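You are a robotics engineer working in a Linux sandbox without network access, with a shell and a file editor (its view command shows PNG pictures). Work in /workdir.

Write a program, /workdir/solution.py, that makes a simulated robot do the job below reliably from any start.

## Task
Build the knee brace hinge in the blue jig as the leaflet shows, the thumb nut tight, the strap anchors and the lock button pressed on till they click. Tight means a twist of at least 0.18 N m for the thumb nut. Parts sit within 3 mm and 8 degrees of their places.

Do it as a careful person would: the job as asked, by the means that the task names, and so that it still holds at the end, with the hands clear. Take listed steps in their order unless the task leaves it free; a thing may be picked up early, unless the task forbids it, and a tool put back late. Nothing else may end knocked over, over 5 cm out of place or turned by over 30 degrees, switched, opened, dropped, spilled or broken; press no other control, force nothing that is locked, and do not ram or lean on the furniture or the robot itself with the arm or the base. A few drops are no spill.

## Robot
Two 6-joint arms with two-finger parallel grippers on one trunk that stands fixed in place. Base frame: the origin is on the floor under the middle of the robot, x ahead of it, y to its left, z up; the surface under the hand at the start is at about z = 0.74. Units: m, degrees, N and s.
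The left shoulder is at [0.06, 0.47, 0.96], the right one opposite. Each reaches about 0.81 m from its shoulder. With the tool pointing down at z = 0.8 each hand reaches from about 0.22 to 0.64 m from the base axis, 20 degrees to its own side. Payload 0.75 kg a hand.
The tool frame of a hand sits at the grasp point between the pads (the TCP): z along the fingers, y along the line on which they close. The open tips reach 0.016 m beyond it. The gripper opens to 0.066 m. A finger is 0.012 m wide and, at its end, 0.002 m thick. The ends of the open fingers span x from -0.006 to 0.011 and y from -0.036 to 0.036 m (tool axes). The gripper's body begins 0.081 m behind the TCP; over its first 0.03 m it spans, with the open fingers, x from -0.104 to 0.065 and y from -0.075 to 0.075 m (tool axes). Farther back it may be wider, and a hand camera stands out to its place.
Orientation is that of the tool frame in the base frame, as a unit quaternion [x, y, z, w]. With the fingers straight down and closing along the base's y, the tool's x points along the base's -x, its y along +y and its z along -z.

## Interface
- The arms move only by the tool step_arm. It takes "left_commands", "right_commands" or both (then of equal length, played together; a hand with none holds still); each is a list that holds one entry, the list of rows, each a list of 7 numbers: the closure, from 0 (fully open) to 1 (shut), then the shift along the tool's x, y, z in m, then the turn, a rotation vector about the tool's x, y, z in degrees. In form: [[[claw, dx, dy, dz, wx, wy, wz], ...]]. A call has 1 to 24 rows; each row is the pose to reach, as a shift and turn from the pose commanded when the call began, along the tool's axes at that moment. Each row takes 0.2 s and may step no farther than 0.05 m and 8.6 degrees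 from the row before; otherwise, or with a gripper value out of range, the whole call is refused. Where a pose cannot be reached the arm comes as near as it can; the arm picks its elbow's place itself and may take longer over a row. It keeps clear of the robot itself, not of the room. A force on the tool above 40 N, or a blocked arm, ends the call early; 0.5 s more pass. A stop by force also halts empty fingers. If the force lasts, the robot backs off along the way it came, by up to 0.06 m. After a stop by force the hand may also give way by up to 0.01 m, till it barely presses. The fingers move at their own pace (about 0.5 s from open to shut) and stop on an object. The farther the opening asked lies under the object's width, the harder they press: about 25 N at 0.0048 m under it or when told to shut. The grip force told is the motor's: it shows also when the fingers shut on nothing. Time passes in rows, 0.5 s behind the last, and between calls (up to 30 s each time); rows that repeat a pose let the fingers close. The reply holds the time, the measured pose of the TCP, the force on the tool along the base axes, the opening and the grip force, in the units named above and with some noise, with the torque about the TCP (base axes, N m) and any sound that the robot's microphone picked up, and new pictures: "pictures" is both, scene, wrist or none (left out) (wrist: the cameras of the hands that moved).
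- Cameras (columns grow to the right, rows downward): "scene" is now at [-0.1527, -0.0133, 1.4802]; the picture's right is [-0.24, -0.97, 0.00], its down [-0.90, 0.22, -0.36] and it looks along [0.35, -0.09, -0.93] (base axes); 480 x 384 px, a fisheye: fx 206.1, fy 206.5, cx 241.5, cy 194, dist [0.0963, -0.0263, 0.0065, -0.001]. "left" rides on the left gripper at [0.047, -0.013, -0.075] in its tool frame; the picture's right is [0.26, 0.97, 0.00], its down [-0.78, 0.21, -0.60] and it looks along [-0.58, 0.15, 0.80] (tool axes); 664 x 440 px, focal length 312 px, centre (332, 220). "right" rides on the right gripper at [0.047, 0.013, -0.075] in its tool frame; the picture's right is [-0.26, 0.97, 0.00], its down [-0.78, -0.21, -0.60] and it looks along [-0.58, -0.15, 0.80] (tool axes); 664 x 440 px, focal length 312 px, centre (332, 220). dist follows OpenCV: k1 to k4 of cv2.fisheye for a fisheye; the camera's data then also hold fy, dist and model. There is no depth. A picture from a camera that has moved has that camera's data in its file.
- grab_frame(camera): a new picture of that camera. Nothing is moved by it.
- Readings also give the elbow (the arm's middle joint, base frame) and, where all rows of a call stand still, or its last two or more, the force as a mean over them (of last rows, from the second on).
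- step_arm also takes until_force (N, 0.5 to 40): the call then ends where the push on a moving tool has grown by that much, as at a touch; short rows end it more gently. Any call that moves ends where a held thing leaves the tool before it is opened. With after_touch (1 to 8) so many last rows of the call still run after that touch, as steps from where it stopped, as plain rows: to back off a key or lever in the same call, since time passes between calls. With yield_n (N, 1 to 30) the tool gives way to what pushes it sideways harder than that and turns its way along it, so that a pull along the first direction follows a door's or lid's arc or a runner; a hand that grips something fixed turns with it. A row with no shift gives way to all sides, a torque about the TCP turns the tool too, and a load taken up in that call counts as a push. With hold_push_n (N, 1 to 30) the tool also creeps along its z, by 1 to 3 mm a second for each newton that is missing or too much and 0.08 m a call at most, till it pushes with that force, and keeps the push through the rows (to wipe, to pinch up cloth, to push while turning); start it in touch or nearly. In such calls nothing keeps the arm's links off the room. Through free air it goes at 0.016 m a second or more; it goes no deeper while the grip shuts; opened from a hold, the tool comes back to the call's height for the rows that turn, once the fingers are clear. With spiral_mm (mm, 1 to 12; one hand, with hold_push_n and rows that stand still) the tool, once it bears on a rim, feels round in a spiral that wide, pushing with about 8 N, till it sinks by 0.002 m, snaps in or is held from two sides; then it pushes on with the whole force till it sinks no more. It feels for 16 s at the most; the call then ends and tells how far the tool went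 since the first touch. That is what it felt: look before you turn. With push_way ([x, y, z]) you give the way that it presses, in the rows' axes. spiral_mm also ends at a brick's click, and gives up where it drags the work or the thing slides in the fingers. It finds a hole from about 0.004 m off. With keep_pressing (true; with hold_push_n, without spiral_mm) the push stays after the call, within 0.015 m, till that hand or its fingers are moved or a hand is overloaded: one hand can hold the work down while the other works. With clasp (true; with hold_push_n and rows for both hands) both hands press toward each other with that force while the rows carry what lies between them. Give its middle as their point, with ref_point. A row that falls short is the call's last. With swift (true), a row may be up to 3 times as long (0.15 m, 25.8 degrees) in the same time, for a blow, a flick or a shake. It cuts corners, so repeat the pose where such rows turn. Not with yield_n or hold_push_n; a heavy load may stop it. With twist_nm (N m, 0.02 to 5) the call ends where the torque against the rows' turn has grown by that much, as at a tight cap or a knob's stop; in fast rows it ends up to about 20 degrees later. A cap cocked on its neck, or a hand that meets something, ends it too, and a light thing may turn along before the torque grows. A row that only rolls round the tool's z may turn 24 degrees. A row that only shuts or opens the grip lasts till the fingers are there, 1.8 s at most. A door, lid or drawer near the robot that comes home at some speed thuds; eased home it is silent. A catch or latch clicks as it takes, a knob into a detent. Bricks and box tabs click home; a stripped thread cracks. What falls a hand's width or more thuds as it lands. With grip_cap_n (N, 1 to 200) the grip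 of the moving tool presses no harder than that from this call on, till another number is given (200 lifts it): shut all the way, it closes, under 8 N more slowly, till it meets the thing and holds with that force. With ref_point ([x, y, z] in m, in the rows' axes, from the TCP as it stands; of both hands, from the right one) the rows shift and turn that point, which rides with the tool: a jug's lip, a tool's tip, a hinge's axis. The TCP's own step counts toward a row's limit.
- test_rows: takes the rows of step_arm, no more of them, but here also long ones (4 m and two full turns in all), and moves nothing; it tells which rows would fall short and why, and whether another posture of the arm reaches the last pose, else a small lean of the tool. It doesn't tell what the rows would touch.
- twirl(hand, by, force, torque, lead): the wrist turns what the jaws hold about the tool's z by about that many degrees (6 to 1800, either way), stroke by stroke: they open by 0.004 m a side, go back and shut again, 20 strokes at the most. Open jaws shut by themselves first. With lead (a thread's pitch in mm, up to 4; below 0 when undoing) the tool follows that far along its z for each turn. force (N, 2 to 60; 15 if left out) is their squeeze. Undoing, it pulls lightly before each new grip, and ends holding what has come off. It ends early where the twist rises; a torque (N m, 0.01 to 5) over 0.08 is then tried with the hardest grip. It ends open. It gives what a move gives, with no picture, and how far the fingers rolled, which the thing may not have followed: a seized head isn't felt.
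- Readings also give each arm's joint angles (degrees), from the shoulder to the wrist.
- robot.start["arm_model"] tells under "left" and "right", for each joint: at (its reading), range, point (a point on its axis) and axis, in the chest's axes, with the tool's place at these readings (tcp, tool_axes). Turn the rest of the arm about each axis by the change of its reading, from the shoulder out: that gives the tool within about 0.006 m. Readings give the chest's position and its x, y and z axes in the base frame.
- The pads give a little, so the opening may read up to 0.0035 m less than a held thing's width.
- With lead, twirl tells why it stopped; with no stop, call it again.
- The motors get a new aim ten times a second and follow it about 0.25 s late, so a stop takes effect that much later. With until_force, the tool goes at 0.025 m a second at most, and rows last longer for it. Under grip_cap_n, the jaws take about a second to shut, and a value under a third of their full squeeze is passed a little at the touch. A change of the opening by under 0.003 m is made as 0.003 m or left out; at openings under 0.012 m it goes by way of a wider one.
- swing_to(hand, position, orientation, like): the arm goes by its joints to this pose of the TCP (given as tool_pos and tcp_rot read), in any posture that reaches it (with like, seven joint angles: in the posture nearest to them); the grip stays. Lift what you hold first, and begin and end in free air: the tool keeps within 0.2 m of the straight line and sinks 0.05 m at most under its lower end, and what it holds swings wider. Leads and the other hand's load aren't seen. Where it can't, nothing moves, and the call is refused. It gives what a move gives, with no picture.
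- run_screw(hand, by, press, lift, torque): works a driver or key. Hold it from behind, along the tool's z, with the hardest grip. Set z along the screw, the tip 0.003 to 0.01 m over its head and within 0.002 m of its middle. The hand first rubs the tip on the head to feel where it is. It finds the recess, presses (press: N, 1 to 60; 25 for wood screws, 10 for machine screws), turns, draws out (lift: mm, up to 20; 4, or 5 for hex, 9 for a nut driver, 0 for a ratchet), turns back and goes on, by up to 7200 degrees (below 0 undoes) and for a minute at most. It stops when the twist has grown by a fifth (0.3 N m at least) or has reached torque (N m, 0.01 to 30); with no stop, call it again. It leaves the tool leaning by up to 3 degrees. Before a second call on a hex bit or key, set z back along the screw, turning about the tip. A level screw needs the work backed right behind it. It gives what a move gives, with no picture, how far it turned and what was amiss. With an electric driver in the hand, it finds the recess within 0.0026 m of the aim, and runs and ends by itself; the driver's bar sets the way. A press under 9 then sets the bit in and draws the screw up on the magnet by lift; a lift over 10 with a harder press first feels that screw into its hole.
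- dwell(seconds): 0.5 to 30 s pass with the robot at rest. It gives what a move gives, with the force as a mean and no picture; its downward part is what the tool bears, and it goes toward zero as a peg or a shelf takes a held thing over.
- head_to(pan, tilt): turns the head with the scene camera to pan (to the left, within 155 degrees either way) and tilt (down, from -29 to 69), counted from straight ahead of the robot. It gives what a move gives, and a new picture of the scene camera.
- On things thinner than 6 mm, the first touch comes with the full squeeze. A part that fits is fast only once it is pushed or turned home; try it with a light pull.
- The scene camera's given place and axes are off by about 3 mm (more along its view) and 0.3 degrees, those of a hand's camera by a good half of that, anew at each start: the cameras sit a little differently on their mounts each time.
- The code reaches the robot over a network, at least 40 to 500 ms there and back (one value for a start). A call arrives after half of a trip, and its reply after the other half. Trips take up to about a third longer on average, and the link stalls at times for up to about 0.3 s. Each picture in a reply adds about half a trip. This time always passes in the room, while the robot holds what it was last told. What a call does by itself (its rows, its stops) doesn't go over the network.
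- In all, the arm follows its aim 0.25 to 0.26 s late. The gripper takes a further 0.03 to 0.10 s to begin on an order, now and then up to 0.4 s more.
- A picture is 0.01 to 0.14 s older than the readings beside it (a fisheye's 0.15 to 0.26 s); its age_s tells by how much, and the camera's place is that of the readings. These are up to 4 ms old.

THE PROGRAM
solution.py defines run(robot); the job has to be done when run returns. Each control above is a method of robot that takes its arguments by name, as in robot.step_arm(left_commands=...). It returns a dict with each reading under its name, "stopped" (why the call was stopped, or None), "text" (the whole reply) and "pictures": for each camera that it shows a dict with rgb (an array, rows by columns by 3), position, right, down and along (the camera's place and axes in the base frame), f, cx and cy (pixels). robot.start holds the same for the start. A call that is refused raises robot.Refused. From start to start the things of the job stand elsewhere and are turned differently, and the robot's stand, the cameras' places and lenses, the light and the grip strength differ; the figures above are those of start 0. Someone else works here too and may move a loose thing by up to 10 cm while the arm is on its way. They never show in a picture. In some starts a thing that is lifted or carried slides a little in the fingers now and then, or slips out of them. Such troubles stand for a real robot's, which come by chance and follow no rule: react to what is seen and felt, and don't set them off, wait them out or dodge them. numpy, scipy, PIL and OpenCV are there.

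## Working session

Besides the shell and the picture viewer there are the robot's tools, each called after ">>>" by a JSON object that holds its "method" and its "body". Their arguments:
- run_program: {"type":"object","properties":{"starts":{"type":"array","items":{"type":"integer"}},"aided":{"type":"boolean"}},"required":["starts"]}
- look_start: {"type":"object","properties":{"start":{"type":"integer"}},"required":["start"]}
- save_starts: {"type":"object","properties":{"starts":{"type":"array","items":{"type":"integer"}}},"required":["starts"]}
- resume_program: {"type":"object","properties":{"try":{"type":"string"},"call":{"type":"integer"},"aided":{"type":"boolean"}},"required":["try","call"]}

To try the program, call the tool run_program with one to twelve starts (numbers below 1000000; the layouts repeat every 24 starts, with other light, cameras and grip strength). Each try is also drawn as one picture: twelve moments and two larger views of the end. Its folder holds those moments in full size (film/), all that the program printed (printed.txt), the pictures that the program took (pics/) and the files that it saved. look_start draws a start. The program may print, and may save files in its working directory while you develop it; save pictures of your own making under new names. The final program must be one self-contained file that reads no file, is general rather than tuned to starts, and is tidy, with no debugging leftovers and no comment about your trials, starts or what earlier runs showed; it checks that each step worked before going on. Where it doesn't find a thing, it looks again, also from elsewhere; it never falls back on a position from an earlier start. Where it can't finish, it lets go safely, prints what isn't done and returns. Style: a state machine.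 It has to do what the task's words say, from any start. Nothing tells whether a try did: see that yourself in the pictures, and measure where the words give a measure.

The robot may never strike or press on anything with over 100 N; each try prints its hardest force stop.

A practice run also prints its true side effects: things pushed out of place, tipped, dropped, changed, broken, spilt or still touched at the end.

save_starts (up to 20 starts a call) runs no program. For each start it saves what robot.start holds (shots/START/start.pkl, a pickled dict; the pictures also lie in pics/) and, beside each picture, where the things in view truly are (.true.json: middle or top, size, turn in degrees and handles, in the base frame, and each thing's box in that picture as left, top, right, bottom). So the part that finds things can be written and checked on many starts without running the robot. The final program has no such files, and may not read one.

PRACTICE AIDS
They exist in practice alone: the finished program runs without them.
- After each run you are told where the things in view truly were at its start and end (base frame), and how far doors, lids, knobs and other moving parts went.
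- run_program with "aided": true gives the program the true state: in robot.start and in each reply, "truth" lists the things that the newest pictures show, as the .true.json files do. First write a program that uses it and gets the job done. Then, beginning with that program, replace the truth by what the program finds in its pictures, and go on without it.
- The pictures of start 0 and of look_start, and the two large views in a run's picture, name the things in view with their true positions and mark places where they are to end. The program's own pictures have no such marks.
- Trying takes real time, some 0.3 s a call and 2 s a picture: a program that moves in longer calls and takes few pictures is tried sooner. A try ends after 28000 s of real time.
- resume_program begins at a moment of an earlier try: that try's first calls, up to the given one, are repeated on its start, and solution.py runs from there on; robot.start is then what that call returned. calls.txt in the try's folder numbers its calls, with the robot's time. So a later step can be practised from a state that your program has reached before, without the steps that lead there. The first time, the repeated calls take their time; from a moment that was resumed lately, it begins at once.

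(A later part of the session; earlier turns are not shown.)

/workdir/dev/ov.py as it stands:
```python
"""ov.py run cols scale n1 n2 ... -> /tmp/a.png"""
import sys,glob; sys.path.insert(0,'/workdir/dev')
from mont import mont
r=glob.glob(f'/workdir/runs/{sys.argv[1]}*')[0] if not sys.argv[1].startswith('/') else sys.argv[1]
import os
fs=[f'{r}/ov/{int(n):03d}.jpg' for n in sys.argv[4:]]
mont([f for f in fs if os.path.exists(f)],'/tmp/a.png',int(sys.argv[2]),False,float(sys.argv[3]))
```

```bash
cd /workdir
grep -v "  ? \| jig \| tray " runs/017_start0/log.txt | sed -n '/step 4 /,$p' | cut -c1-130 | grep -v "cuff 0\." | head -230
```

```text
[142  209.8] == choose step 4 cpu 9
[142  209.8] plan pad left cost 10.0 tilt 43 drop 8.4
[142  209.8] == pick step 4 cpu 9
[144  215.2]   left pad 0.92 n59 d [-1.   1.1 -0.4 -0.  -0.  -0.1] s 4
[146  219.1]   left pad 0.62 n82 d [0.5 0.  0.1 0.3 0.2 1.1] s 2
[150  224.8]   grasp: miss [-0.5 -1.   0.4] [-0.4  0.1  0.2] F [-3. -2.  2.] open 66.1
[151  225.9]     ! step_arm stopped in row 2 (left hand): the held thing left the tool; the commanded pose is now the measured one
[151  225.9]   opening 50.1 of 58
[153  228.7] == choose step 4 cpu 9
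[153  228.7] plan pad left cost 8.3 tilt 47 drop 0.0
[153  228.7] == pick step 4 cpu 9
[155  231.7]   left pad 0.92 n58 d [-0.5 -0.  -0.3 -0.1 -0.  -0.5] s 0
[161  240.9]   left pad 0.96 n77 d [-0.  -0.2 -0.5 -0.2 -0.1 -0.3] s 2
[163  244.0]   grasp: miss [1.2 2.2 1.8] [-0.3 -0.2  0.2] F [-1. -4.  2.] open 65.8
[164  245.2]   grasp: miss [0.3 1.3 0.8] [ 0.1 -0.2  0.3] F [ 2.  4. -2.] open 65.8
[165  246.3]     ! step_arm stopped in row 2 (left hand): the held thing left the tool; the commanded pose is now the measured one
[165  246.3]   opening 49.6 of 58
[167  249.2] == choose step 4 cpu 10
[167  249.2] plan pad left cost 9.2 tilt 47 drop 2.4
[167  249.2] == pick step 4 cpu 10
[169  251.2]   left pad 0.95 n55 d [ 0.2 -2.5 -0.4 -0.1 -0.   1.9] s 1
[173  257.7]   left pad 0.95 n74 d [ 0.4 -0.2 -0.4 -0.2 -0.1 -0.6] s 2
[174  259.4]   grasp: miss [-0.8  0.8  0.2] [0.  0.4 0.4] F [-1. -4.  0.] open 66.1
[175  260.6]     ! step_arm stopped in row 2 (left hand): the held thing left the tool; the commanded pose is now the measured one
[175  260.6]   opening 50.1 of 58
[177  263.4] == choose step 4 cpu 10
[177  263.4] plan pad left cost 9.4 tilt 43 drop 7.3
[177  263.4] == pick step 4 cpu 10
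[179  266.4]   left pad 0.93 n57 d [ 3.4 -2.6 -0.2 -0.  -0.1  1.4] s 1
[181  270.5]   left pad 0.92 n78 d [ 0.1 -0.1 -0.  -0.1 -0.2 -0.2] s 1
[182  272.4]   grasp: miss [-0.6  1.4  0.2] [ 0.1 -0.1 -0. ] F [-2. -1.  2.] open 66.1
[183  273.8]     ! step_arm stopped in row 2 (left hand): the held thing left the tool; the commanded pose is now the measured one
[183  273.8]   opening 51.2 of 58
[184  275.4] == place step 4 cpu 11
[188  287.4]   left pad 0.98 n98 d [10.3 -1.4 -3.2 -0.6 -2.4 -1.4] s 118
[191  291.1]   left pad 0.97 n96 d [ 0.4 -0.  -0.2 -0.1 -0.1  0.5] s 0
[191  291.1]   hover: miss [ 0.1 -0.3 -0. ] [0.3 0.1 0.2] F [-5.  3.  0.] open 51.2
[193  293.7]   ready: miss [ 1.  -0.7  4.9] [ 0.2 -0.1 -0.1] F [-0.  0.  1.] open 51.2
[198  298.8]   left pad 0.98 n96 d [ 0.2 -0.  -0.1 -0.  -0.  -0.1] s 0
[198  298.8]   hover: miss [-0.   0.4  1.7] [-0.2  0.1  0.4] F [-3.  3. -0.] open 51.2
[200  301.2]   ready: miss [0.4 0.7 1.7] [-0.1  0.4  0.6] F [-4.  2.  1.] open 51.2
[201  302.5]   sink 7.7: miss [0.  1.1 0.5] [-0.   0.4  0.6] F [-4.  2.  3.] open 51.5
[202  302.5]   left pad 0.97 n89 d [ 0.2  0.1 -0.2  0.8  2.   0.2] s 1
[202  302.5]   entered: miss [0.2 1.1 0.2] [0.2 2.5 0.7] F [-4.  2.  3.] open 51.5
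[203  303.9]   sink 3.2: miss [0.5 1.1 1.9] [0.3 2.5 0.7] F [-3.  4.  2.] open 51.5
[204  304.7]   sink 1.9: miss [0.7 0.3 2.2] [0.1 2.3 0.6] F [-2.  1.  1.] open 51.2
[204  304.7]   seat: miss [0.7 0.3 2.2] [0.1 2.3 0.6] F [-2.  1.  1.] open 51.2
[204  304.7] == release step 4 cpu 12
[208  309.4]   left pad 0.17 n8 d [-0.   0.  -0.3 -0.1  0.2  0. ] s 0
[208  309.4] placed pad [False] [-0. -0.  0. -0. -0.  0.]
[208  309.4] == choose step 5 cpu 12
[208  309.4] plan hub left cost 4.2 tilt 39 drop 0.0
[208  309.4] == pick step 5 cpu 12
[211  317.5]   left hub 0.90 n83 d [-0.2 -0.2  0.3  0.1  0.  -0.3] s 1
[213  322.0]   left hub 0.91 n111 d [-0.5 -0.2  0.5  0.   0.1 -0.1] s 1
[214  324.4]   grasp: miss [-0.1 -0.1  3.4] [0.  0.4 0.5] F [-2. -1.  1.] open 19.6
[215  325.7]   grasp: miss [-1.6  0.7  1. ] [-0.2 -0.2  0.1] F [-0. -0.  1.] open 19.6
[216  326.9]   opening 6.7 of 8
[217  328.5] == place step 5 cpu 13
[219  333.4]   left hub 0.86 n103 d [-0.3  0.3  0.3  0.   0.3 -0.2] s 1
[221  336.5]   left hub 0.83 n100 d [-0.   0.   0.1  0.   0.  -0. ] s 0
[221  336.5]   hover: miss [ 0.4 -0.6  0.5] [ 0.2  0.  -0.2] F [-6. -0.  0.] open 6.7
[223  339.0]   ready: miss [ 0.2 -0.9  3.4] [ 0.2  0.1 -0.3] F [-1.  1.  0.] open 6.7
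[224  340.5]   sink 9.4: miss [ 1.1 -0.2  0.2] [ 0.3 -0.1 -0.3] F [0. 0. 1.] open 6.7
[225  340.5]   left hub 0.82 n90 d [ 0.1  0.2 -0.2 -0.  -0.4  0.9] s 0
[225  340.5]   entered: miss [0.6 0.4 0.3] [ 0.6 -0.5  0.6] F [0. 0. 1.] open 6.7
[226  342.8]   sink 17.9: miss [2.4 0.7 5.4] [ 0.6 -1.   0.6] F [-1.  1.  3.] open 6.7
[227  343.8]   sink 5.4: miss [2.5 0.6 5.3] [ 0.6 -1.   0.6] F [-2.  1.  4.] open 6.7
[228  343.8]   left hub 0.84 n89 d [-0.3  0.2 -0.1  0.4  0.7  0.1] s 6
[228  343.8]   next gate: miss [2.4 0.5 8.3] [ 0.6 -0.6  0.6] F [-2.  1.  4.] open 6.7
[235  351.4]   left hub 0.82 n89 d [-0.4  0.  -0.1  0.1  0.8 -0.8] s 6
[235  351.4]   hover: miss [-0.1 -0.2 -0. ] [-0.   0.2 -0.2] F [ 2.  0. -1.] open 6.7
[237  354.0]   ready: miss [-0.9  0.4 -0.3] [ 0.2  0.4 -0.2] F [-3.  0.  1.] open 6.7
[238  355.1]   sink 5.7: miss [-0.2  0.3  2.7] [ 0.1  0.2 -0.2] F [-1. -0.  1.] open 6.7
[239  355.9]   sink 2.7: miss [-0.4  0.4  0.6] [ 0.1  0.2 -0.2] F [-1.  1.  1.] open 6.7
[240  355.9]   left hub 0.82 n82 d [-0.8  0.5  0.3  0.9  1.5 -0.7] s 2
[240  355.9]   entered: miss [-1.1  0.2  0.8] [-0.   2.  -0.8] F [-1.  1.  1.] open 6.7
[240  355.9]   seat: miss [-1.1  0.2  1.1] [-0.   2.  -0.8] F [-1.  1.  1.] open 6.7
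[240  355.9] == release step 5 cpu 14
[244  361.3]   left hub 0.77 n58 d [-0.3  0.4 -0.3  0.3  0.1 -0.6] s 2
[244  361.3] placed hub [True] [-0.3  0.4 -0.2  0.2  0.  -0.4]
[244  361.3] == choose step 6 cpu 14
[244  361.3] plan washer left cost 6.0 tilt 39 drop 5.9
[244  361.3] == pick step 6 cpu 15
[246  365.1]   left washer 0.93 n50 d [-0.1  0.5 -0.  -0.  -0.  -0. ] s 0
[252  374.2]   left washer 0.94 n65 d [-0.3 -0.2  0.1 -0.  -0.   0. ] s 1
[255  378.6]   grasp: miss [ 2.4  1.  -2.4] [-0.  -0.2  0.2] F [-3. -2.  2.] open 37.5
[256  379.8]   grasp: miss [ 1.7  0.8 -1.5] [ 0.1 -0.  -0. ] F [ 5.  2. -2.] open 37.5
[257  381.0]   opening 23.5 of 26
[258  382.7] == place step 6 cpu 15
[260  385.5]   left hub 0.80 n69 d [ 0.   0.  -0.2 -0.  -0.1 -0.2] s 0
[260  385.5]   left washer 0.47 n18 d [-0.1  0.3 -0.3  0.  -0.9 -0. ] s 1
[264  391.4]   left hub 0.82 n81 d [-0.2  0.2  0.2  0.1  0.   0.2] s 1
[264  391.4]   left washer 0.47 n18 d [ 0.4 -0.2  2.6 -0.4 -1.8 -0.3] s 17
[265  392.9]   hover: miss [-0.1 -0.4 -0.3] [-0.3 -0.2 -0.1] F [ 2. -0. -0.] open 23.5
[267  395.3]   ready: miss [0.5 0.  4.1] [-0.4 -0.3 -0.1] F [-2. -0.  0.] open 23.5
[268  396.7]   sink 10.1: miss [ 0.  -0.  -1.5] [-0.3 -0.1 -0.1] F [-1.  0. -0.] open 23.5
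[269  396.7]   left washer 0.73 n27 d [-0.1  0.2 -0.4 -0.3 -0.1 -0. ] s 0
[269  396.7]   entered: miss [-0.1 -0.1 -1.8] [-0.4 -0.3 -0.1] F [-1.  0. -0.] open 23.5
[270  399.6]   sink 26.3: miss [ 0.1  0.3 -0.1] [-0.4 -0.3 -0.1] F [-5. -0.  4.] open 23.5
[270  399.6]   seat: miss [ 0.1  0.3 -0.1] [-0.4 -0.3 -0.1] F [-5. -0.  4.] open 23.5
[270  399.6] == release step 6 cpu 16
[274  405.1]   left washer 0.81 n35 d [ 1.5 -0.   0.8 -0.  -0.2  0. ] s 10
[274  405.1] placed washer [True] [ 1.6 -0.2  0.4 -0.  -0.1  0. ]
[274  405.1] == choose step 7 cpu 16
[274  405.1] plan thigh bar left cost 5.1 tilt 27 drop 0.0
[274  405.1] == pick step 7 cpu 16
[276  410.9]   left thigh bar 0.98 n170 d [-0.4  0.2 -0.1  0.1 -0.   0. ] s 1
[282  419.8]   left thigh bar 0.98 n186 d [ 0.  -0.  -0.2  0.1 -0.1  0. ] s 1
[283  421.7]   grasp: miss [-0.2  0.5  0.2] [-0.3  0.1 -0.5] F [-1. -2.  0.] open 33.9
[284  422.9]   opening 21.0 of 22
[285  424.6] == place step 7 cpu 16
[287  428.0]   left hub 0.00 n0 d [0. 0. 0. 0. 0. 0.] s 0
[287  428.0]   left thigh bar 0.77 n137 d [-0.9  0.5 -0.4  0.2  0.5 -0.3] s 2
[290  432.4]   left hub 0.00 n0 d [0. 0. 0. 0. 0. 0.] s 0
[290  432.4]   left thigh bar 0.81 n143 d [ 0.1  0.1 -0.3  0.1  0.1  0. ] s 1
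[295  438.9]   hover: miss [-0.1 -2.   2.8] [-0.4  0.3 -0.3] F [-1. -3. -1.] open 21.0
[297  441.1]   ready: miss [-1.4 -1.2  5.7] [-0.2  0.5  0.1] F [ 0. -0.  0.] open 21.0
[303  447.6]   left hub 0.00 n0 d [0. 0. 0. 0. 0. 0.] s 0
[303  447.6]   left thigh bar 0.79 n137 d [-0.   0.  -0.3  0.1 -0.  -0. ] s 1
[303  447.6]   hover: miss [ 0.  -0.   2.7] [-0.1  0.2  0.1] F [ 2.  4. -2.] open 21.0
[305  450.2]   ready: miss [-0.3 -1.9  3.5] [-0.7  0.4  0.1] F [-1. -2.  1.] open 21.0
[309  454.3]   left hub 0.00 n0 d [0. 0. 0. 0. 0. 0.] s 0
[309  454.3]   left thigh bar 0.83 n150 d [ 0.   0.  -0.3  0.1 -0.  -0. ] s 1
[309  454.3]   hover: miss [ 0.1 -0.2 -1.6] [-0.1  0.   0.1] F [-2. -4.  0.] open 21.0
[311  456.7]   ready: miss [-0.9 -1.1 -0.3] [-0.5  0.2  0.4] F [-2. -4.  2.] open 21.0
[315  460.8]   left hub 0.00 n0 d [0. 0. 0. 0. 0. 0.] s 0
[315  460.8]   left thigh bar 0.83 n147 d [ 0.  -0.1  0.4 -0.2  0.2  0. ] s 1
[315  460.8]   hover: miss [0.4 0.3 0. ] [0.3 0.  0.1] F [ 1.  3. -0.] open 21.0
[317  463.4]   ready: miss [-0.5 -0.6  2.1] [0.1 0.2 0.3] F [1. 1. 0.] open 21.0
[318  464.6]   sink 8.1: miss [-0.4  0.3 -0.1] [0.2 0.3 0.2] F [-0. -0.  1.] open 21.0
[319  464.6]   left thigh bar 0.86 n152 d [ 0.  -0.3  0.7 -0.4  0.1 -0. ] s 1
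[319  464.6]   entered: miss [-0.3  0.2  0.2] [ 0.1 -0.   0.3] F [-0. -0.  1.] open 21.0
[320  466.6]   sink 14.1: miss [-0.7  0.2  1.1] [0.3 0.1 0.4] F [ 0.  0. -0.] open 21.0
[321  466.6]   left hub 0.00 n0 d [-0.  -0.   0.2 -0.  -0.  -0. ] s 0
[321  466.6]   left thigh bar 0.91 n163 d [ 0.1 -0.   0.2 -0.1 -0.2  0. ] s 1
[321  466.6]   next gate: miss [-0.4  0.3  4.3] [0.5 0.1 0.3] F [ 0.  0. -0.] open 21.0
[322  468.4]   sink 10.3: miss [-0.6 -0.9 -3.9] [0.  0.2 0.3] F [-1. -2.  1.] open 21.0
[323  468.4]   left thigh bar 0.97 n149 d [-0.  -0.1  0.5 -0.2 -0.3 -0. ] s 0
[323  468.4]   entered: miss [-0.9 -0.8 -3.9] [0.4 0.  0.3] F [-1. -2.  1.] open 21.0
[324  469.9]   sink 4.0: miss [-1.   0.3  0.6] [ 0.4 -0.   0.3] F [-1. -2.  1.] open 21.0
[324  469.9]   seat: miss [-1.   0.3  0.6] [ 0.4 -0.   0.3] F [-1. -2.  1.] open 21.0
[324  469.9] == release step 7 cpu 18
[328  474.8]   left thigh bar 0.97 n121 d [0.2 0.6 0.2 0.  0.1 0.3] s 1
[328  474.8] placed thigh bar [True] [ 0.2  0.4  0.  -0.   0.1  0.3]
[328  474.8] == choose step 8 cpu 19
[328  474.8] plan washer left cost 6.4 tilt 39 drop 5.9
[328  474.8] == pick step 8 cpu 19
[331  483.0]   left washer 0.89 n41 d [-0.5  0.2 -0.  -0.  -0.  -0. ] s 0
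[335  489.4]   left washer 0.92 n58 d [-0.3  0.1 -0.2 -0.  -0.1 -0. ] s 1
[340  496.2]   grasp: miss [ 3.2 -0.8  1.3] [-0.1 -0.2  0.8] F [-2.  1.  2.] open 38.1
[341  497.4]   opening 24.1 of 26
[342  499.0] == place step 8 cpu 19
[344  502.5]   left hub 0.88 n57 d [ 0.5  0.4 -0.  -0.2 -0.  -0.3] s 7
[344  502.5]   left washer 0.38 n15 d [ 0.1 -0.1 -0.1  0.3  0.5 -0. ] s 0
[347  507.0]   left hub 0.90 n72 d [ 0.4  0.3  0.  -0.  -0.1 -0.4] s 5
[347  507.0]   left washer 0.45 n19 d [-0.1 -0.  -0.2 -0.1  0.   0. ] s 0
[352  513.5]   hover: miss [ 0.  -0.7  3. ] [-0.1 -0.  -0.1] F [ 5. -1. -1.] open 24.1
[354  515.9]   ready: miss [-0.4 -0.4  3.5] [-0.1  0.1 -0.1] F [-1.  0.  1.] open 24.1
[355  517.3]   sink 9.5: miss [-0.1 -0.4 -0.9] [-0.1  0.1 -0.2] F [-2.  0.  0.] open 24.1
[356  517.3]   left washer 0.73 n31 d [ 0.1 -0.  -0.2 -0.4  0.4 -0.1] s 0
[356  517.3]   entered: miss [ 0.1 -0.3 -0.9] [-0.6  0.2 -0.2] F [-2.  0.  0.] open 24.1
[357  519.6]   sink 20.2: miss [-0.  -0.  -0.6] [-0.5  0.4 -0.1] F [-2.  1.  2.] open 24.1
[357  519.6]   seat: miss [-0.  -0.  -0.6] [-0.5  0.4 -0.1] F [-2.  1.  2.] open 24.1
[357  519.6] == release step 8 cpu 20
[361  525.5]   left washer 0.73 n24 d [ 0.  -0.3  0.3 -0.  -0.1  0. ] s 1
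[361  525.5] placed washer [True] [ 0.1 -0.3  0.1 -0.  -0.  -0. ]
[361  525.5] == choose step 9 cpu 20
[361  525.5] plan calf bar right cost 7.0 tilt 39 drop 3.1
[361  525.5] == pick step 9 cpu 20
[365  537.2]   right calf bar 0.99 n173 d [-0.1 -0.4 -0.3 -0.  -0.   0. ] s 1
[370  545.0]   right calf bar 0.99 n146 d [ 0.1  0.3  0.4  0.1  0.1 -0. ] s 2
[377  554.0]   grasp: miss [-3.3  0.9  0.1] [ 0.5 -0.3 -1.1] F [-3.  3.  2.] open 33.9
[378  555.3]   opening 21.0 of 22
[379  556.9] == place step 9 cpu 21
[381  561.0]   right hub 0.00 n0 d [0. 0. 0. 0. 0. 0.] s 0
[381  561.0]   right calf bar 0.63 n95 d [ 0.7  0.7  0.8  0.1  0.1 -0.3] s 2
[390  572.8]   right hub 0.00 n0 d [0. 0. 0. 0. 0. 0.] s 0
[390  572.8]   right calf bar 0.79 n121 d [ 1.7  0.2 -5.5 -2.3 -0.3 -0.8] s 144
[395  579.5]   hover: miss [ 0.6  0.8 -1.5] [-0.   2.1 -0.4] F [-1.  1. -0.] open 21.0
[397  581.6]   ready: miss [-0.1  1.9  0.9] [ 0.4  2.4 -0.5] F [-1.  1.  1.] open 21.0
[406  591.8]   right hub 0.00 n0 d [0. 0. 0. 0. 0. 0.] s 0
[406  591.8]   right calf bar 0.82 n129 d [ 0.3 -0.3 -0.1 -0.1  0.  -0.2] s 1
[411  598.3]   hover: miss [ -0.8   1.1 -10. ] [ 1.8  0.1 -1.6] F [ 1. -0. -1.] open 21.0
[413  600.4]   ready: miss [-1.5 -0.4 -2.8] [ 1.7  0.2 -1.8] F [ 0. -1.  1.] open 21.0
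[418  606.3]   right hub 0.00 n0 d [0. 0. 0. 0. 0. 0.] s 0
[418  606.3]   right calf bar 0.81 n124 d [ 0.1 -0.   0.   0.   0.2 -0.1] s 0
[418  606.3]   hover: miss [-0.1  0.3 -2.7] [ 0.1 -0.2 -0.3] F [ 1. -1. -1.] open 21.0
[420  608.7]   ready: miss [-0.3 -0.7  3.5] [-0.4 -0.3 -0.3] F [-0. -0.  1.] open 21.0
[421  610.2]   sink 9.5: miss [-1.   1.3 -5.3] [ 0.4 -0.  -0.3] F [-2.  4.  1.] open 21.0
[422  610.2]   right calf bar 0.87 n143 d [ 0.3  0.   2.7  1.2  0.1 -0.1] s 10
[422  610.2]   entered: miss [-1.2  1.1 -2.7] [ 0.5 -1.1 -0.5] F [-1.  4.  1.] open 21.0
[423  611.4]   sink 1.7: miss [-1.2  2.2  1.4] [ 0.5 -1.1 -0.5] F [-2.  2.  1.] open 21.0
[424  611.4]   right hub 0.00 n0 d [0. 0. 0. 0. 0. 0.] s 0
[424  611.4]   right calf bar 0.88 n145 d [-0.   0.   0.2  0.1 -0.1  0. ] s 0
[424  611.4]   next gate: miss [-1.1  2.2  4.3] [ 0.4 -1.2 -0.5] F [-2.  2.  1.] open 21.0
[427  614.4]   right hub 0.00 n0 d [0. 0. 0. 0. 0. 0.] s 0
[427  614.4]   right calf bar 0.79 n129 d [ 0.1  0.1  0.   0.  -0.1 -0. ] s 0
[427  614.4]   hover: miss [-0.3  0.5  1.8] [ 0.2  0.1 -0. ] F [-1.  0. -1.] open 21.0
[429  617.1]   ready: miss [-0.1  1.4  3.7] [ 0.6  0.  -0.1] F [-1.  2.  0.] open 21.0
[430  618.5]   sink 9.7: miss [0.  0.4 0.3] [ 0.2 -0.  -0.1] F [ 1. -1.  1.] open 21.0
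[431  618.5]   right calf bar 0.89 n139 d [-0.1  0.1  0.8  0.3  0.1  0. ] s 1
[431  618.5]   entered: miss [-0.1  0.4  0.4] [ 0.2 -0.3 -0.1] F [ 0. -1.  1.] open 21.0
[432  619.9]   sink 5.9: miss [-0.1 -0.3  1.8] [ 0.2 -0.3 -0.2] F [0. 0. 0.] open 21.0
[433  620.7]   sink 1.8: miss [-0.7  0.8 -2.4] [ 0.4 -0.1 -0.2] F [-3.  4.  2.] open 21.0
[433  620.7]   seat: miss [-0.7  0.8 -2.4] [ 0.4 -0.1 -0.2] F [-3.  4.  2.] open 21.0
[433  620.7] == release step 9 cpu 23
[437  626.1]   right calf bar 0.98 n126 d [-0.8  0.5  0.3  0.1  0.  -0.1] s 2
[437  626.1] placed calf bar [True] [-0.7  0.4  0.1  0.   0.  -0.2]
[437  626.1] == choose step 10 cpu 24
[437  626.1] plan washer left cost 6.9 tilt 39 drop 6.0
[437  626.1] == pick step 10 cpu 24
[440  637.3]   left washer 0.94 n51 d [-0.3  0.3  0.  -0.  -0.  -0. ] s 0
[442  641.2]   left washer 0.89 n64 d [ 0.1 -0.2 -0.  -0.  -0.   0. ] s 0
[444  644.3]   grasp: miss [ 0.9  2.2 -0.6] [-0.4  0.2 -0. ] F [-2. -2.  1.] open 38.1
[445  645.6]   opening 24.1 of 26
[446  647.2] == place step 10 cpu 24
[448  651.9]   left hub 0.85 n44 d [-0.1 -0.  -0.3  0.1  0.1 -0.1] s 1
[448  651.9]   left washer 0.52 n20 d [ 0.3 -0.5  1.   0.2 -0.7 -0.1] s 4
[452  657.8]   left hub 0.91 n56 d [ 0.  -0.  -0.2  0.1  0.1 -0.3] s 1
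[452  657.8]   left washer 0.49 n19 d [ 0.1 -1.5  3.  -0.7  0.1 -0. ] s 110
[452  657.8]   hover: miss [0.1 0.2 2.2] [ 0.3  0.  -0.2] F [ 2.  1. -2.] open 24.1
[454  660.5]   ready: miss [0.3 0.4 6.6] [ 0.4 -0.2 -0.1] F [-0. -0.  1.] open 24.1
[455  662.1]   sink 12.6: miss [1.7 0.3 6.1] [ 0.3 -0.7 -0. ] F [-2.  0.  4.] open 24.1
[456  663.1]   sink 6.1: miss [1.9 0.3 6.1] [ 0.3 -0.7 -0. ] F [-2. -0.  5.] open 24.1
[457  663.1]   left washer 0.61 n26 d [ 0.2 -0.1 -0.   1.6  0.6  0.2] s 1
[457  663.1]   entered: miss [2.1 0.1 6. ] [ 1.   0.6 -0. ] F [-2. -0.  5.] open 24.1
[462  668.5]   left hub 0.92 n55 d [ 0.  -0.  -0.2  0.1 -0.  -0.3] s 1
[462  668.5]   left washer 0.41 n16 d [ 0.   0.1  0.   1.3  1.3 -0.2] s 0
[462  668.5]   hover: miss [-0.3 -0.3 -1. ] [-0.2 -0.4  0.1] F [2. 0. 0.] open 24.1
```

```bash
cd /workdir && grep -v "  ? \| jig \| tray " runs/017_start0/log.txt | tail -24 | cut -c1-130; cat > dev/zoom.py <<'E'
"""zoom.py run cols scale x0 y0 x1 y1 n... (raw=1 env for plain pictures) -> /tmp/a.png"""
import sys,glob,cv2,numpy as np
r=glob.glob(f'/workdir/runs/{sys.argv[1]}*')[0] if not sys.argv[1].startswith('/') else sys.argv[1]
cols=int(sys.argv[2]); s=float(sys.argv[3]); x0,y0,x1,y1=map(int,sys.argv[4:8]); ims=[]
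for n in sys.argv[8:]:
    im=cv2.imread(f'{r}/ov/{int(n):03d}.jpg')
    if im is None: continue
    im=cv2.resize(im[y0:y1,x0:x1],None,fx=s,fy=s,interpolation=cv2.INTER_CUBIC); cv2.putText(im,n,(4,16),0,.6,(0,255,255),2); ims.append(im)
while len(ims)%cols: ims.append(ims[0]*0)
cv2.imwrite('/tmp/a.png',np.vstack([np.hstack(ims[i:i+cols]) for i in range(0,len(ims),cols)]))
E
python3 dev/zoom.py 017_start0 3 2.2 210 160 460 400 448 452 457 462 264 269
```

```text
[462  668.5]   left washer 0.41 n16 d [ 0.   0.1  0.   1.3  1.3 -0.2] s 0
[462  668.5]   hover: miss [-0.3 -0.3 -1. ] [-0.2 -0.4  0.1] F [2. 0. 0.] open 24.1
[464  670.9]   ready: miss [-0.4 -0.1  5.4] [-0.2 -0.5  0.1] F [-1.  0.  1.] open 24.1
[465  672.3]   sink 11.4: miss [ 1.4 -0.2  6.5] [-0.2 -1.1  0.2] F [-0. -0.  3.] open 24.1
[466  673.5]   sink 6.5: miss [ 1.7 -0.2  6. ] [-0.2 -1.2  0.2] F [-3. -1.  5.] open 24.1
[467  673.5]   left washer 0.52 n22 d [-0.1  0.1  0.   1.1  0.1  0.5] s 0
[467  673.5]   entered: miss [ 1.5 -0.3  6. ] [ 0.4 -0.5  0.5] F [-3. -1.  5.] open 24.1
[471  678.1]   left hub 0.91 n58 d [ 0.  -0.  -0.   0.1 -0.  -0.3] s 0
[471  678.1]   left washer 0.41 n21 d [-2.7 -2.9 -6.8  0.8  4.5 -0.6] s 72
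[471  678.1]   hover: miss [-0.   0.1 -0.3] [-0.1 -0.   0.2] F [ 1.  1. -2.] open 24.1
[473  680.7]   ready: miss [0.5 0.  5.5] [-0.3 -0.3  0.3] F [1. 0. 1.] open 24.1
[474  682.1]   sink 11.5: miss [1.8 0.  5.9] [-0.3 -0.7  0.4] F [-4. -1.  4.] open 24.1
[475  683.1]   sink 5.9: miss [1.9 0.1 5.8] [-0.3 -0.7  0.4] F [-1.  1.  4.] open 24.1
[476  683.1]   left washer 0.47 n20 d [-0.1  0.1  0.1  1.   0.4  0.1] s 0
[476  683.1]   entered: miss [ 1.9 -0.2  5.8] [-0.3 -0.7  0.4] F [-1.  1.  4.] open 24.1
[481  688.5]   left hub 0.88 n57 d [ 0.1 -0.  -0.1  0.  -0.1 -0.2] s 0
[481  688.5]   left washer 0.34 n14 d [ 0.1  0.4  0.3  2.4 -3.3 -0.2] s 1
[481  688.5]   hover: miss [0.  0.5 0.4] [-0.1 -0.1  0.2] F [-1. -0. -2.] open 24.1
[483  691.1]   ready: miss [-0.5  0.5  4.4] [-0.3 -0.   0.4] F [-1. -1.  0.] open 24.1
[484  692.5]   sink 10.4: miss [1.8 0.5 6.3] [-0.3 -0.8  0.4] F [-2.  0.  2.] open 24.1
[485  693.6]   sink 6.3: miss [1.8 0.5 6.1] [-0.3 -0.8  0.4] F [-3. -1.  4.] open 24.1
[486  693.6]   left washer 0.46 n20 d [-0.2  0.2  0.1  1.1  0.6 -0.1] s 0
[486  693.6]   entered: miss [1.8 0.2 6. ] [-0.3 -0.9  0.4] F [-3. -1.  4.] open 24.1
[487  695.1] == give_up step 10 cpu 26
```

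View /tmp/a.png

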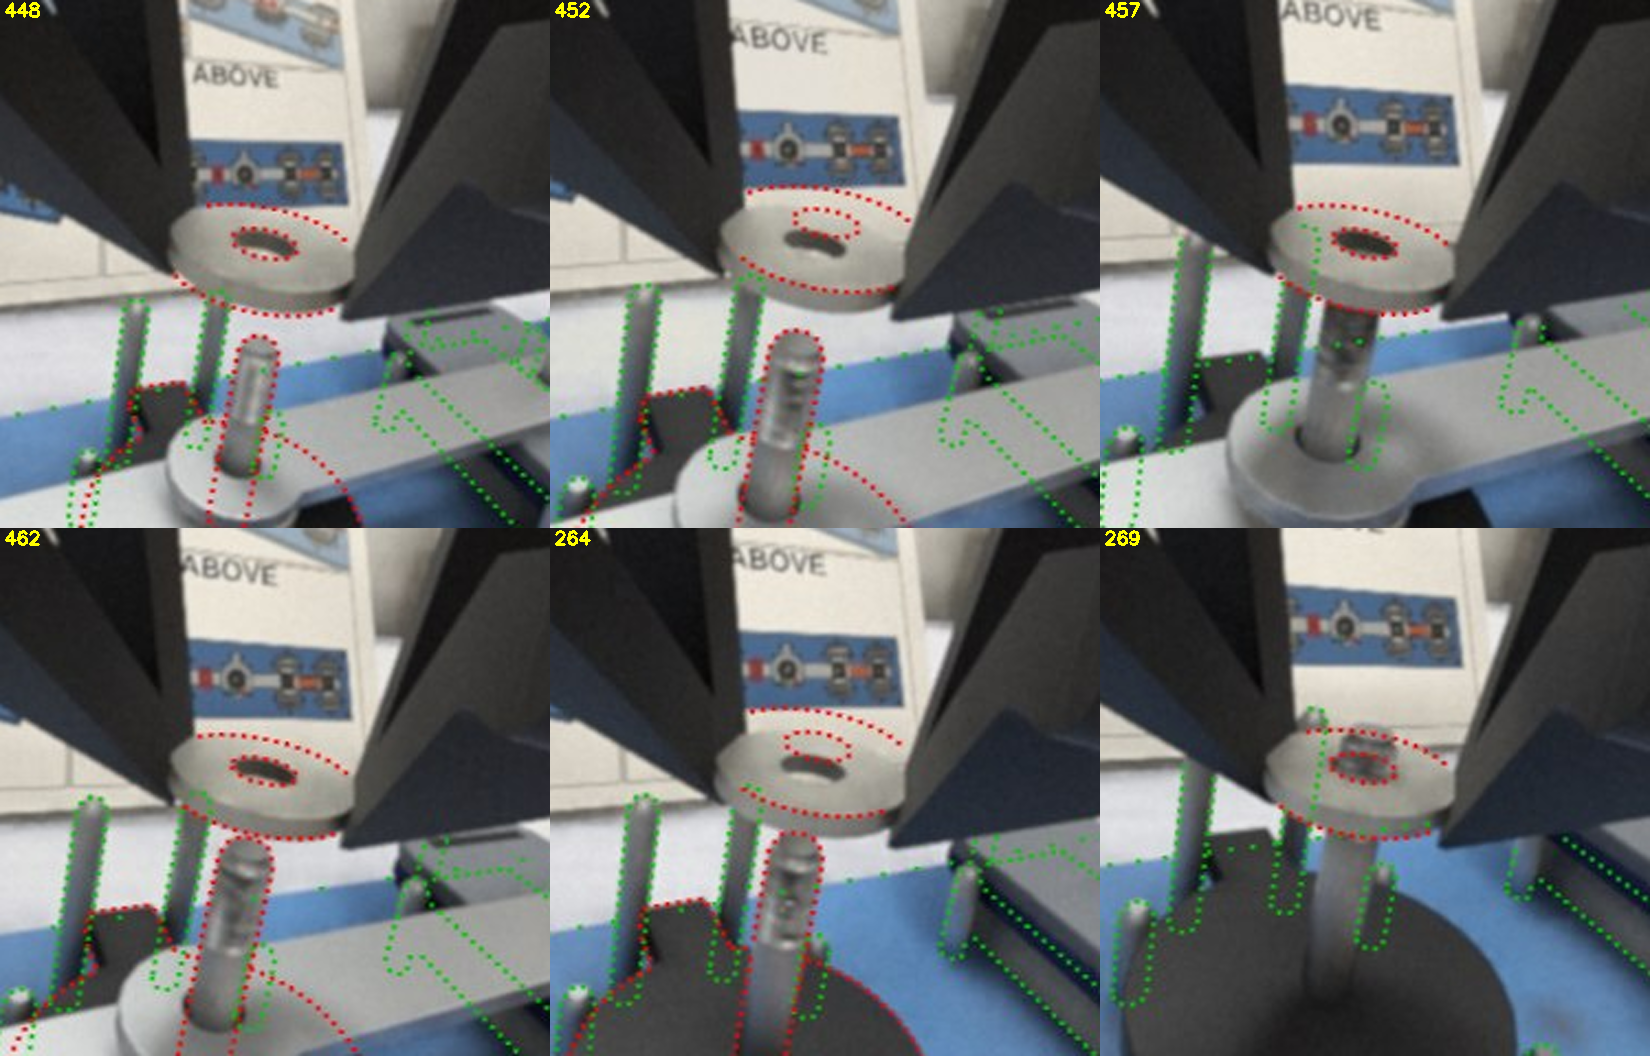

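```bash
cd /workdir && grep -v "  ? \| jig \| tray " runs/017_start3/log.txt | sed -n '/step 4 /,$p' | cut -c1-125 | grep  "plan\|ready\|entered\|placed\|seat\|opening\|!\|grasp\|sink\|next gate" | head -190
```

```text
[111  188.8] plan pad left cost 9.6 tilt 43 drop 8.4
[120  206.6]   grasp: miss [ 0.5 -0.2 -0.1] [-0.1  0.1 -0.2] F [-2.  5.  2.] open 66.0
[121  208.2]     ! step_arm stopped in row 2 (left hand): the held thing left the tool; the commanded pose is now the measure
[121  208.2]   opening 51.7 of 58
[130  226.4]   ready: miss [-0.6  1.   1.1] [ 0.9  1.  -0.5] F [-5.  3.  2.] open 52.4
[136  233.9]   ready: miss [-0.9  0.5  0.8] [0.2 0.6 0.3] F [-4.  3.  1.] open 52.4
[137  235.2]   sink 6.8: miss [-1.   0.2 -0.1] [0.2 0.6 0.1] F [-4.  2.  1.] open 52.4
[138  235.2]   entered: miss [-1.   0.2 -0.3] [-0.2  8.9  0.2] F [-4.  2.  1.] open 52.4
[139  236.7]   sink 1.6: miss [-0.6  0.1  0.8] [-0.2  8.8  0.2] F [-2.  1.  1.] open 52.4
[139  236.7]   seat: miss [-0.6  0.1  0.8] [-0.2  8.8  0.2] F [-2.  1.  1.] open 52.4
[143  241.9] placed pad [True] [ 0.5  0.2  0.1 -0.   0.4 -0.2]
[143  241.9] plan hub left cost 3.9 tilt 39 drop 0.0
[158  269.7]   grasp: miss [ 0.2  0.2 -1.4] [-0.4  1.   0.4] F [-3. -1.  1.] open 20.4
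[159  271.0]   opening 6.8 of 8
[167  285.5]   ready: miss [0.1 1.4 4.6] [ 0.3 -0.4 -0.1] F [ 1. -1.  1.] open 6.8
[177  298.3]   ready: miss [0.8 0.6 2.8] [ 0.5 -0.4  0.2] F [-0.  1.  0.] open 6.8
[178  299.6]   sink 8.8: miss [1.2 0.3 1. ] [ 0.5 -0.4  0.2] F [-0.  1.  1.] open 6.8
[179  299.6]   entered: miss [1.1 0.2 1. ] [ 0.5 -0.9 -0. ] F [-0.  1.  1.] open 6.8
[180  302.3]   sink 18.4: miss [ 1.4  0.1 -2.3] [ 0.4 -1.  -0.2] F [ 1. -0.  1.] open 6.8
[181  302.3]   next gate: miss [1.6 0.2 1. ] [ 0.5 -0.8 -0.1] F [ 1. -0.  1.] open 6.8
[189  313.1]   ready: miss [-0.4 -0.1  5.8] [ 0.   0.1 -0.4] F [1. 0. 0.] open 6.8
[190  314.7]   sink 11.8: miss [-0.2  0.1  1.1] [ 0.1  0.1 -0.6] F [0. 2. 1.] open 6.8
[191  314.7]   entered: miss [-0.2 -0.   1.1] [-0.1  0.4 -1.1] F [0. 2. 1.] open 6.8
[192  316.2]   sink 1.4: miss [ 0.   0.1 -0.2] [-0.   0.3 -1.1] F [ 0. -0.  1.] open 6.8
[192  316.2]   seat: miss [ 0.   0.1 -0.2] [-0.   0.3 -1.1] F [ 0. -0.  1.] open 6.8
[196  321.9] placed hub [True] [ 0.3  0.   0.   0.1 -0.  -0.6]
[196  321.9] plan washer left cost 6.0 tilt 39 drop 6.0
[203  336.1]   grasp: miss [ 2.2  0.  -1.3] [-0.5  0.6 -0.3] F [-5. -2.  1.] open 37.7
[204  337.5]   opening 23.1 of 26
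[218  358.2]   ready: miss [ 0.3 -0.1  5.2] [ 0.3 -0.4  0. ] F [ 1. -0.  1.] open 23.1
[219  359.8]   sink 11.2: miss [-0.2 -0.3 -0.3] [ 0.3 -0.2  0.1] F [0. 0. 1.] open 23.1
[220  359.8]   entered: miss [ 0.1 -0.3  0.1] [ 1.2 -0.1  0.1] F [0. 0. 1.] open 23.1
[221  363.0]   sink 28.1: miss [ 0.2 -0.5 -0.8] [ 1.1 -0.2 -0.1] F [-6. -0.  3.] open 23.1
[221  363.0]   seat: miss [ 0.2 -0.5 -0.8] [ 1.1 -0.2 -0.1] F [-6. -0.  3.] open 23.1
[225  368.8] placed washer [True] [ 1.3 -1.   0.4  0.3  0.3  0.1]
[225  368.8] plan thigh bar left cost 4.7 tilt 23 drop 0.0
[230  381.2]   grasp: miss [-1.3 -0.3 -2.7] [-0.5  0.1 -0.2] F [-0. -2.  2.] open 34.0
[231  382.5]   grasp: miss [ 0.9  1.3 -1. ] [ 0.2 -0.1 -0.1] F [ 1.  3. -2.] open 34.0
[232  383.9]   opening 21.1 of 22
[241  398.5]   ready: miss [0.2 0.5 3.5] [0.1 0.1 0. ] F [0. 2. 1.] open 21.1
[242  400.1]   sink 9.5: miss [ 0.2  1.7 -1.2] [0.2 0.3 0.1] F [-0. -0.  0.] open 21.1
[243  400.1]   entered: miss [ 0.4  1.3 -1.2] [-0.1  0.2  0. ] F [-0. -0.  0.] open 21.1
[244  402.4]   sink 13.3: miss [ 0.7  1.9 -0.2] [ 0.   0.1 -0.1] F [1. 1. 0.] open 21.1
[245  402.4]   next gate: miss [0.8 1.8 2.6] [ 0.1  0.2 -0.2] F [1. 1. 0.] open 21.1
[250  409.4]   ready: miss [-0.4  1.2  2.4] [-0.3  0.5  0.1] F [-0. -2.  1.] open 21.1
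[251  410.8]   sink 8.4: miss [-0.5  1.2  0.3] [-0.3  0.6 -0. ] F [-1. -1.  1.] open 21.1
[252  410.8]   entered: miss [-0.3  1.4  0.4] [-0.4  0.5 -0. ] F [-1. -1.  1.] open 21.1
[253  412.7]   sink 7.2: miss [ 0.2  1.5 -0.3] [-0.2  0.5 -0. ] F [-1. -1.  0.] open 21.1
[253  412.7]   seat: miss [ 0.2  1.5 -0.3] [-0.2  0.5 -0. ] F [-1. -1.  0.] open 21.1
[257  418.1] placed thigh bar [True] [ 0.9 -0.4  0.2  0.1  0.1 -0.1]
[257  418.1] plan washer left cost 6.5 tilt 39 drop 6.4
[270  440.1]   grasp: miss [ 1.9  0.2 -1.3] [-0.2  0.1  0. ] F [-3. -2.  1.] open 38.1
[271  441.4]   opening 23.1 of 26
[282  459.0]   ready: miss [1.  0.1 5.1] [0.1 0.3 0.1] F [1. 1. 2.] open 23.1
[289  467.6]   ready: miss [1.4 0.5 5.9] [ 0.2 -1.  -0.3] F [ 0. -0.  0.] open 23.1
[303  486.0]   ready: miss [-0.6  0.3  1.9] [ 0.1 -0.3  0.3] F [-4.  0.  2.] open 23.1
[304  487.4]   sink 7.9: miss [-0.1  0.2  6.9] [ 0.  -0.5  0.3] F [-3. -1.  3.] open 23.1
[305  488.7]   sink 6.9: miss [-0.6 -0.   2.9] [ 0.1 -0.2  0.2] F [-1. -0.  0.] open 23.1
[306  489.7]   sink 2.9: miss [-0.9  0.1  1.9] [ 0.  -0.1  0.2] F [-1. -0.  2.] open 23.1
[307  490.6]   sink 1.9: miss [-1.2  0.1 -0.7] [ 0.  -0.1  0.2] F [-2.  0. -0.] open 23.1
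[308  490.6]   entered: miss [-2.1  0.4 -3.3] [ 0.9 -0.8  0.3] F [-2.  0. -0.] open 23.1
[309  493.1]   sink 17.3: miss [-2.2  0.3  0.2] [ 0.8 -0.8  0.2] F [-2.  1.  1.] open 23.1
[309  493.1]   seat: miss [-2.2  0.3  0.2] [ 0.8 -0.8  0.2] F [-2.  1.  1.] open 23.1
[313  499.1] placed washer [True] [-0.2  1.1 -0.2 -0.  -0.   0. ]
[313  499.1] plan calf bar right cost 7.5 tilt 39 drop 3.0
[327  528.0]   grasp: miss [-0.8  0.   2.4] [ 0.  -0.3 -0.5] F [-3.  2.  0.] open 34.0
[328  529.4]   grasp: miss [-1.3  1.1  0.5] [ 0.   0.1 -0.1] F [-3.  3.  1.] open 34.0
[329  530.7]   opening 21.1 of 22
[348  559.8]   ready: miss [-2.1  5.9  0.4] [1.  0.5 0.3] F [-1.  1.  1.] open 21.1
[364  581.6]   ready: miss [ -1.6   0.8 -11.9] [-0.4  0.2 -1. ] F [ 0. -1.  0.] open 21.1
[380  603.6]   ready: miss [-2.3  3.4  0.5] [ 0.9 -0.1 -0.7] F [ 0. -2.  1.] open 21.1
[394  621.9]   ready: miss [-1.3  1.7 -1.1] [ 0.   0.1 -0.8] F [ 0.  1. -0.] open 21.1
[408  640.3]   ready: miss [-2.4  1.2 -2.4] [ 0.   0.3 -1. ] F [ 0. -0.  0.] open 21.1
[409  641.5]   sink 3.6: miss [-2.6  1.2 -0.2] [ 0.   0.3 -0.9] F [-0. -1.  1.] open 21.1
[410  641.5]   entered: miss [-2.8  1.2 -0.1] [-0.1  0.3 -0.8] F [-0. -1.  1.] open 21.1
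[411  643.5]   sink 7.5: miss [-3.   2.8 -0.8] [-0.   0.3 -0.8] F [ 0. -0.  1.] open 21.1
[412  643.5]   next gate: miss [-2.9  2.9  2.1] [-0.1  0.2 -0.8] F [ 0. -0.  1.] open 21.1
[418  652.2]   ready: miss [-1.3  2.4  4.1] [ 0.4 -0.1  0.2] F [-0.  3.  0.] open 21.1
[433  671.9]   ready: miss [-0.3  0.4  4.5] [-0.5  0.6 -1. ] F [ 2. -2. -1.] open 21.1
[434  673.5]   sink 10.5: miss [ 0.1 -0.3  5.8] [-1.   0.5 -1. ] F [-1.  2.  2.] open 21.1
[435  674.8]   sink 5.8: miss [0.1 0.2 3.4] [-0.7  0.5 -1.1] F [-2.  3.  1.] open 21.1
[436  675.7]   sink 3.4: miss [ 0.2 -0.1  2.7] [-0.7  0.5 -1.1] F [-1.  2.  2.] open 21.1
[437  676.7]   sink 2.7: miss [ 0.4 -0.   2. ] [-0.7  0.5 -1.1] F [-2.  2.  2.] open 21.1
[438  677.6]   sink 2.0: miss [0.  0.1 1.1] [-0.7  0.5 -1.1] F [-1.  3.  3.] open 21.1
[439  677.6]   entered: miss [ 1.1 -0.4 -0.3] [-2.4 -2.6 -0.8] F [-1.  3.  3.] open 21.1
[440  679.8]   sink 10.8: miss [ 1.  -2.4  7.2] [-2.3 -2.6 -0.9] F [-0.  2.  2.] open 21.1
[441  681.2]   sink 7.2: miss [ 1.  -2.3  7. ] [-2.6 -2.6 -0.8] F [-1.  3.  4.] open 21.1
[441  681.2]   seat: miss [ 1.  -2.3  7. ] [-2.6 -2.6 -0.8] F [-1.  3.  4.] open 21.1
[445  686.3] placed calf bar [True] [ 0.8  0.5  0.1  0.1  0.  -0.2]
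[445  686.3] plan washer left cost 6.8 tilt 39 drop 5.9
[456  710.8]   grasp: miss [1.5 0.4 0.2] [-0.4 -0.1  0.1] F [-2.  1.  2.] open 38.1
[457  712.2]   opening 23.1 of 26
[470  733.4]   ready: miss [-1.4 -0.2  4.6] [ 0.9 -0.2 -0.1] F [-3. -0.  0.] open 23.1
[475  739.5]   ready: miss [-1.3  1.1  2. ] [ 0.5  0.5 -0.1] F [-3.  0.  1.] open 23.1
[484  751.3]   ready: miss [-3.1 -0.6  1.4] [ 0.1  1.2 -0. ] F [-3.  0.  1.] open 23.1
[492  761.5]   ready: miss [-1.2 -0.2  1.9] [ 0.  -0.1  0.1] F [1. 0. 1.] open 23.1
[506  779.9]   ready: miss [-0.4 -1.3 -0.1] [ 1.  -2.5  0.5] F [-3.  0.  2.] open 23.1
[507  781.0]   sink 5.9: miss [-0.2 -1.2  5.2] [ 1.  -2.5  0.5] F [-6.  0.  3.] open 23.1
[508  782.2]   sink 5.2: miss [ 0.  -1.2  5. ] [ 1.  -2.5  0.5] F [-6.  1.  4.] open 23.1
[509  782.2]   entered: miss [-0.  -1.2  5.2] [ 1.1 -2.8  0.6] F [-6.  1.  4.] open 23.1
[514  788.7]   ready: miss [-0.7 -0.9  3.8] [-0.6 -0.3 -0.1] F [ 1. -0.  1.] open 23.1
[524  801.5]   ready: miss [-0.7  0.   0.3] [ 0.  -0.6 -0.1] F [-1. -1.  0.] open 23.1
[525  802.7]   sink 6.3: miss [-0.1  0.   3.2] [-0.  -0.8 -0.2] F [-1. -1.  1.] open 23.1
[526  803.6]   sink 3.2: miss [-0.4  0.   0.8] [ 0.  -0.7 -0.1] F [-1. -1.  0.] open 23.1
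[527  803.6]   entered: miss [-0.4 -0.1  1. ] [ 0.9 -1.6 -0.4] F [-1. -1.  0.] open 23.1
[528  806.1]   sink 15.1: miss [ 0.5 -0.4  4.6] [ 0.8 -1.8 -0.5] F [-6.  0.  6.] open 23.1
[529  807.3]   sink 4.6: miss [ 0.5 -0.3  4.3] [ 0.8 -1.8 -0.5] F [-8.  1.  5.] open 23.1
[529  807.3]   seat: miss [ 0.5 -0.3  4.3] [ 0.8 -1.8 -0.5] F [-8.  1.  5.] open 23.1
[533  813.0] placed washer [True] [-0.   0.   0.1 -0.  -0.1  0. ]
[533  813.0] plan plate right cost 4.1 tilt 47 drop 0.0
[543  836.3]   grasp: miss [ 0.1 -0.8 -0. ] [ 0.2 -0.4 -0.8] F [-1.  0.  2.] open 66.0
[544  838.1]   opening 56.4 of 58
[555  856.4]   ready: miss [-1.3  1.   0.6] [-0.8  0.1 -0.3] F [-4.  1.  0.] open 56.4
[570  876.1]   ready: miss [-0.5 -0.4  6.2] [-0.3  0.5 -0.2] F [-2. -0.  1.] open 56.4
[571  877.9]   sink 12.2: miss [-0.4 -0.4 -1.1] [-0.1  0.4 -0.4] F [-2. -0.  0.] open 56.4
[572  877.9]   entered: miss [-0.1 -0.6 -1.7] [-0.1  0.5 -0.4] F [-2. -0.  0.] open 56.4
[573  879.4]   sink 1.6: miss [-0.5 -0.9 -0.3] [-0.   0.6 -0.4] F [-2. -1.  0.] open 56.4
[574  879.4]   next gate: miss [-0.3 -0.8  2.9] [-0.   0.6 -0.4] F [-2. -1.  0.] open 56.4
[575  881.3]   sink 8.9: miss [ 0.1 -0.6  2. ] [-0.   0.3 -0.4] F [-1.  1.  1.] open 56.4
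[576  882.3]   sink 2.0: miss [ 0.5 -0.5  2.1] [-0.1  0.2 -0.4] F [-1.  1.  1.] open 56.4
[577  882.3]   entered: miss [ 0.6 -0.6  2.2] [ 0.   0.3 -0.3] F [-1.  1.  1.] open 56.4
[578  884.2]   sink 6.9: miss [ 1.1 -0.8  0.1] [-0.   0.1 -0.4] F [-0.  0.  2.] open 56.4
[578  884.2]   seat: miss [ 1.1 -0.8  0.1] [-0.   0.1 -0.4] F [-0.  0.  2.] open 56.4
[582  889.7] placed plate [True] [ 0.4 -0.2  0.2 -0.  -0.1 -0.2]
[582  889.7] plan green pin left cost 3.3 tilt 31 drop 1.7
[588  907.9]   grasp: miss [ 0.4 -0.7 -0.8] [-0.4  0.1 -0.2] F [-1. -0.  2.] open 23.8
[589  909.3]   opening 10.5 of 12
[602  929.2]   ready: miss [-2.  -0.3  1.6] [-0.5  0.3 -0.3] F [-3. -0.  0.] open 10.5
[618  950.6]   ready: miss [2.4 0.2 4.9] [0.1 0.2 0.2] F [ 1. -1.  1.] open 10.5
[632  969.4]   ready: miss [1.2 0.4 5.3] [-0.1  0.2 -0.3] F [ 1. -1.  1.] open 10.5
[646  988.0]   ready: miss [ 1.6 -0.2  3.7] [0.4 0.3 0.3] F [-1.  1.  1.] open 10.5
[654  998.0]   ready: miss [-1.3 -0.1  0.9] [-0.2  1.   0.2] F [-3.  1.  1.] open 10.5
[655  999.4]   sink 6.9: miss [ 0.2 -0.2  1.3] [-0.2  0.6  0.2] F [-0. -0.  0.] open 10.5
[656 1000.3]   sink 1.3: miss [-0.2 -0.3 -1.8] [-0.2  0.9  0.2] F [-1. -1.  0.] open 10.5
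[657 1000.3]   entered: miss [ 0.1 -0.5 -2. ] [-0.7  1.7  0.2] F [-1. -1.  0.] open 10.5
[658 1002.8]   sink 15.4: miss [ 1.6 -0.6  0.6] [-0.7  1.2  0.3] F [0. 0. 0.] open 10.5
[658 1002.8]   seat: miss [ 1.6 -0.6  0.6] [-0.7  1.2  0.3] F [0. 0. 0.] open 10.5
[662 1008.5] placed green pin [True] [-0.1 -0.7  0.1  0.1  0.   0. ]
[662 1008.5] plan red pin left cost 5.3 tilt 35 drop 5.0
[669 1022.0]   grasp: miss [-1.3 -0.5 -3.8] [ 0.1  0.4 -0.4] F [-4.  0.  2.] open 23.8
[670 1023.4]   grasp: miss [-0.4 -0.1 -2.3] [ 0.   0.4 -0.1] F [-2.  0. -2.] open 23.8
[671 1024.7]   opening 10.5 of 12
[687 1049.0]   ready: miss [-0.8 -1.   4. ] [-0.1  0.6  0.3] F [-2. -0.  0.] open 10.5
[697 1062.1]   ready: miss [-1.2 -0.8  3.5] [-0.3  0.5  0.4] F [-1. -0.  1.] open 10.5
[702 1068.1]   ready: miss [ 1.3 -0.1  3.9] [-0.1 -0.5  0.2] F [1. 0. 1.] open 10.5
[709 1076.8]   ready: miss [-0.8 -0.5  0.7] [-0.4  0.2  0.4] F [-1. -1.  1.] open 10.5
[718 1089.0]   ready: miss [1.1 0.1 4.5] [-0.2  0.3 -0.5] F [ 2.  0. -0.] open 10.5
[719 1090.5]   sink 10.5: miss [ 1.7 -0.6  0.8] [-0.2  0.3 -0.5] F [ 1. -0.  1.] open 10.5
[720 1090.5]   entered: miss [ 1.9 -0.6  0.4] [-0.8  1.  -0.5] F [ 1. -0.  1.] open 10.5
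[721 1092.7]   sink 14.3: miss [ 0.9 -0.7 -2. ] [-0.8  1.2 -0.6] F [-1. -0.  1.] open 10.5
[721 1092.7]   seat: miss [ 0.9 -0.7 -2. ] [-0.8  1.2 -0.6] F [-1. -0.  1.] open 10.5
[725 1098.0] placed red pin [True] [-0.9 -0.4 -0.2 -0.  -0.   0. ]
```

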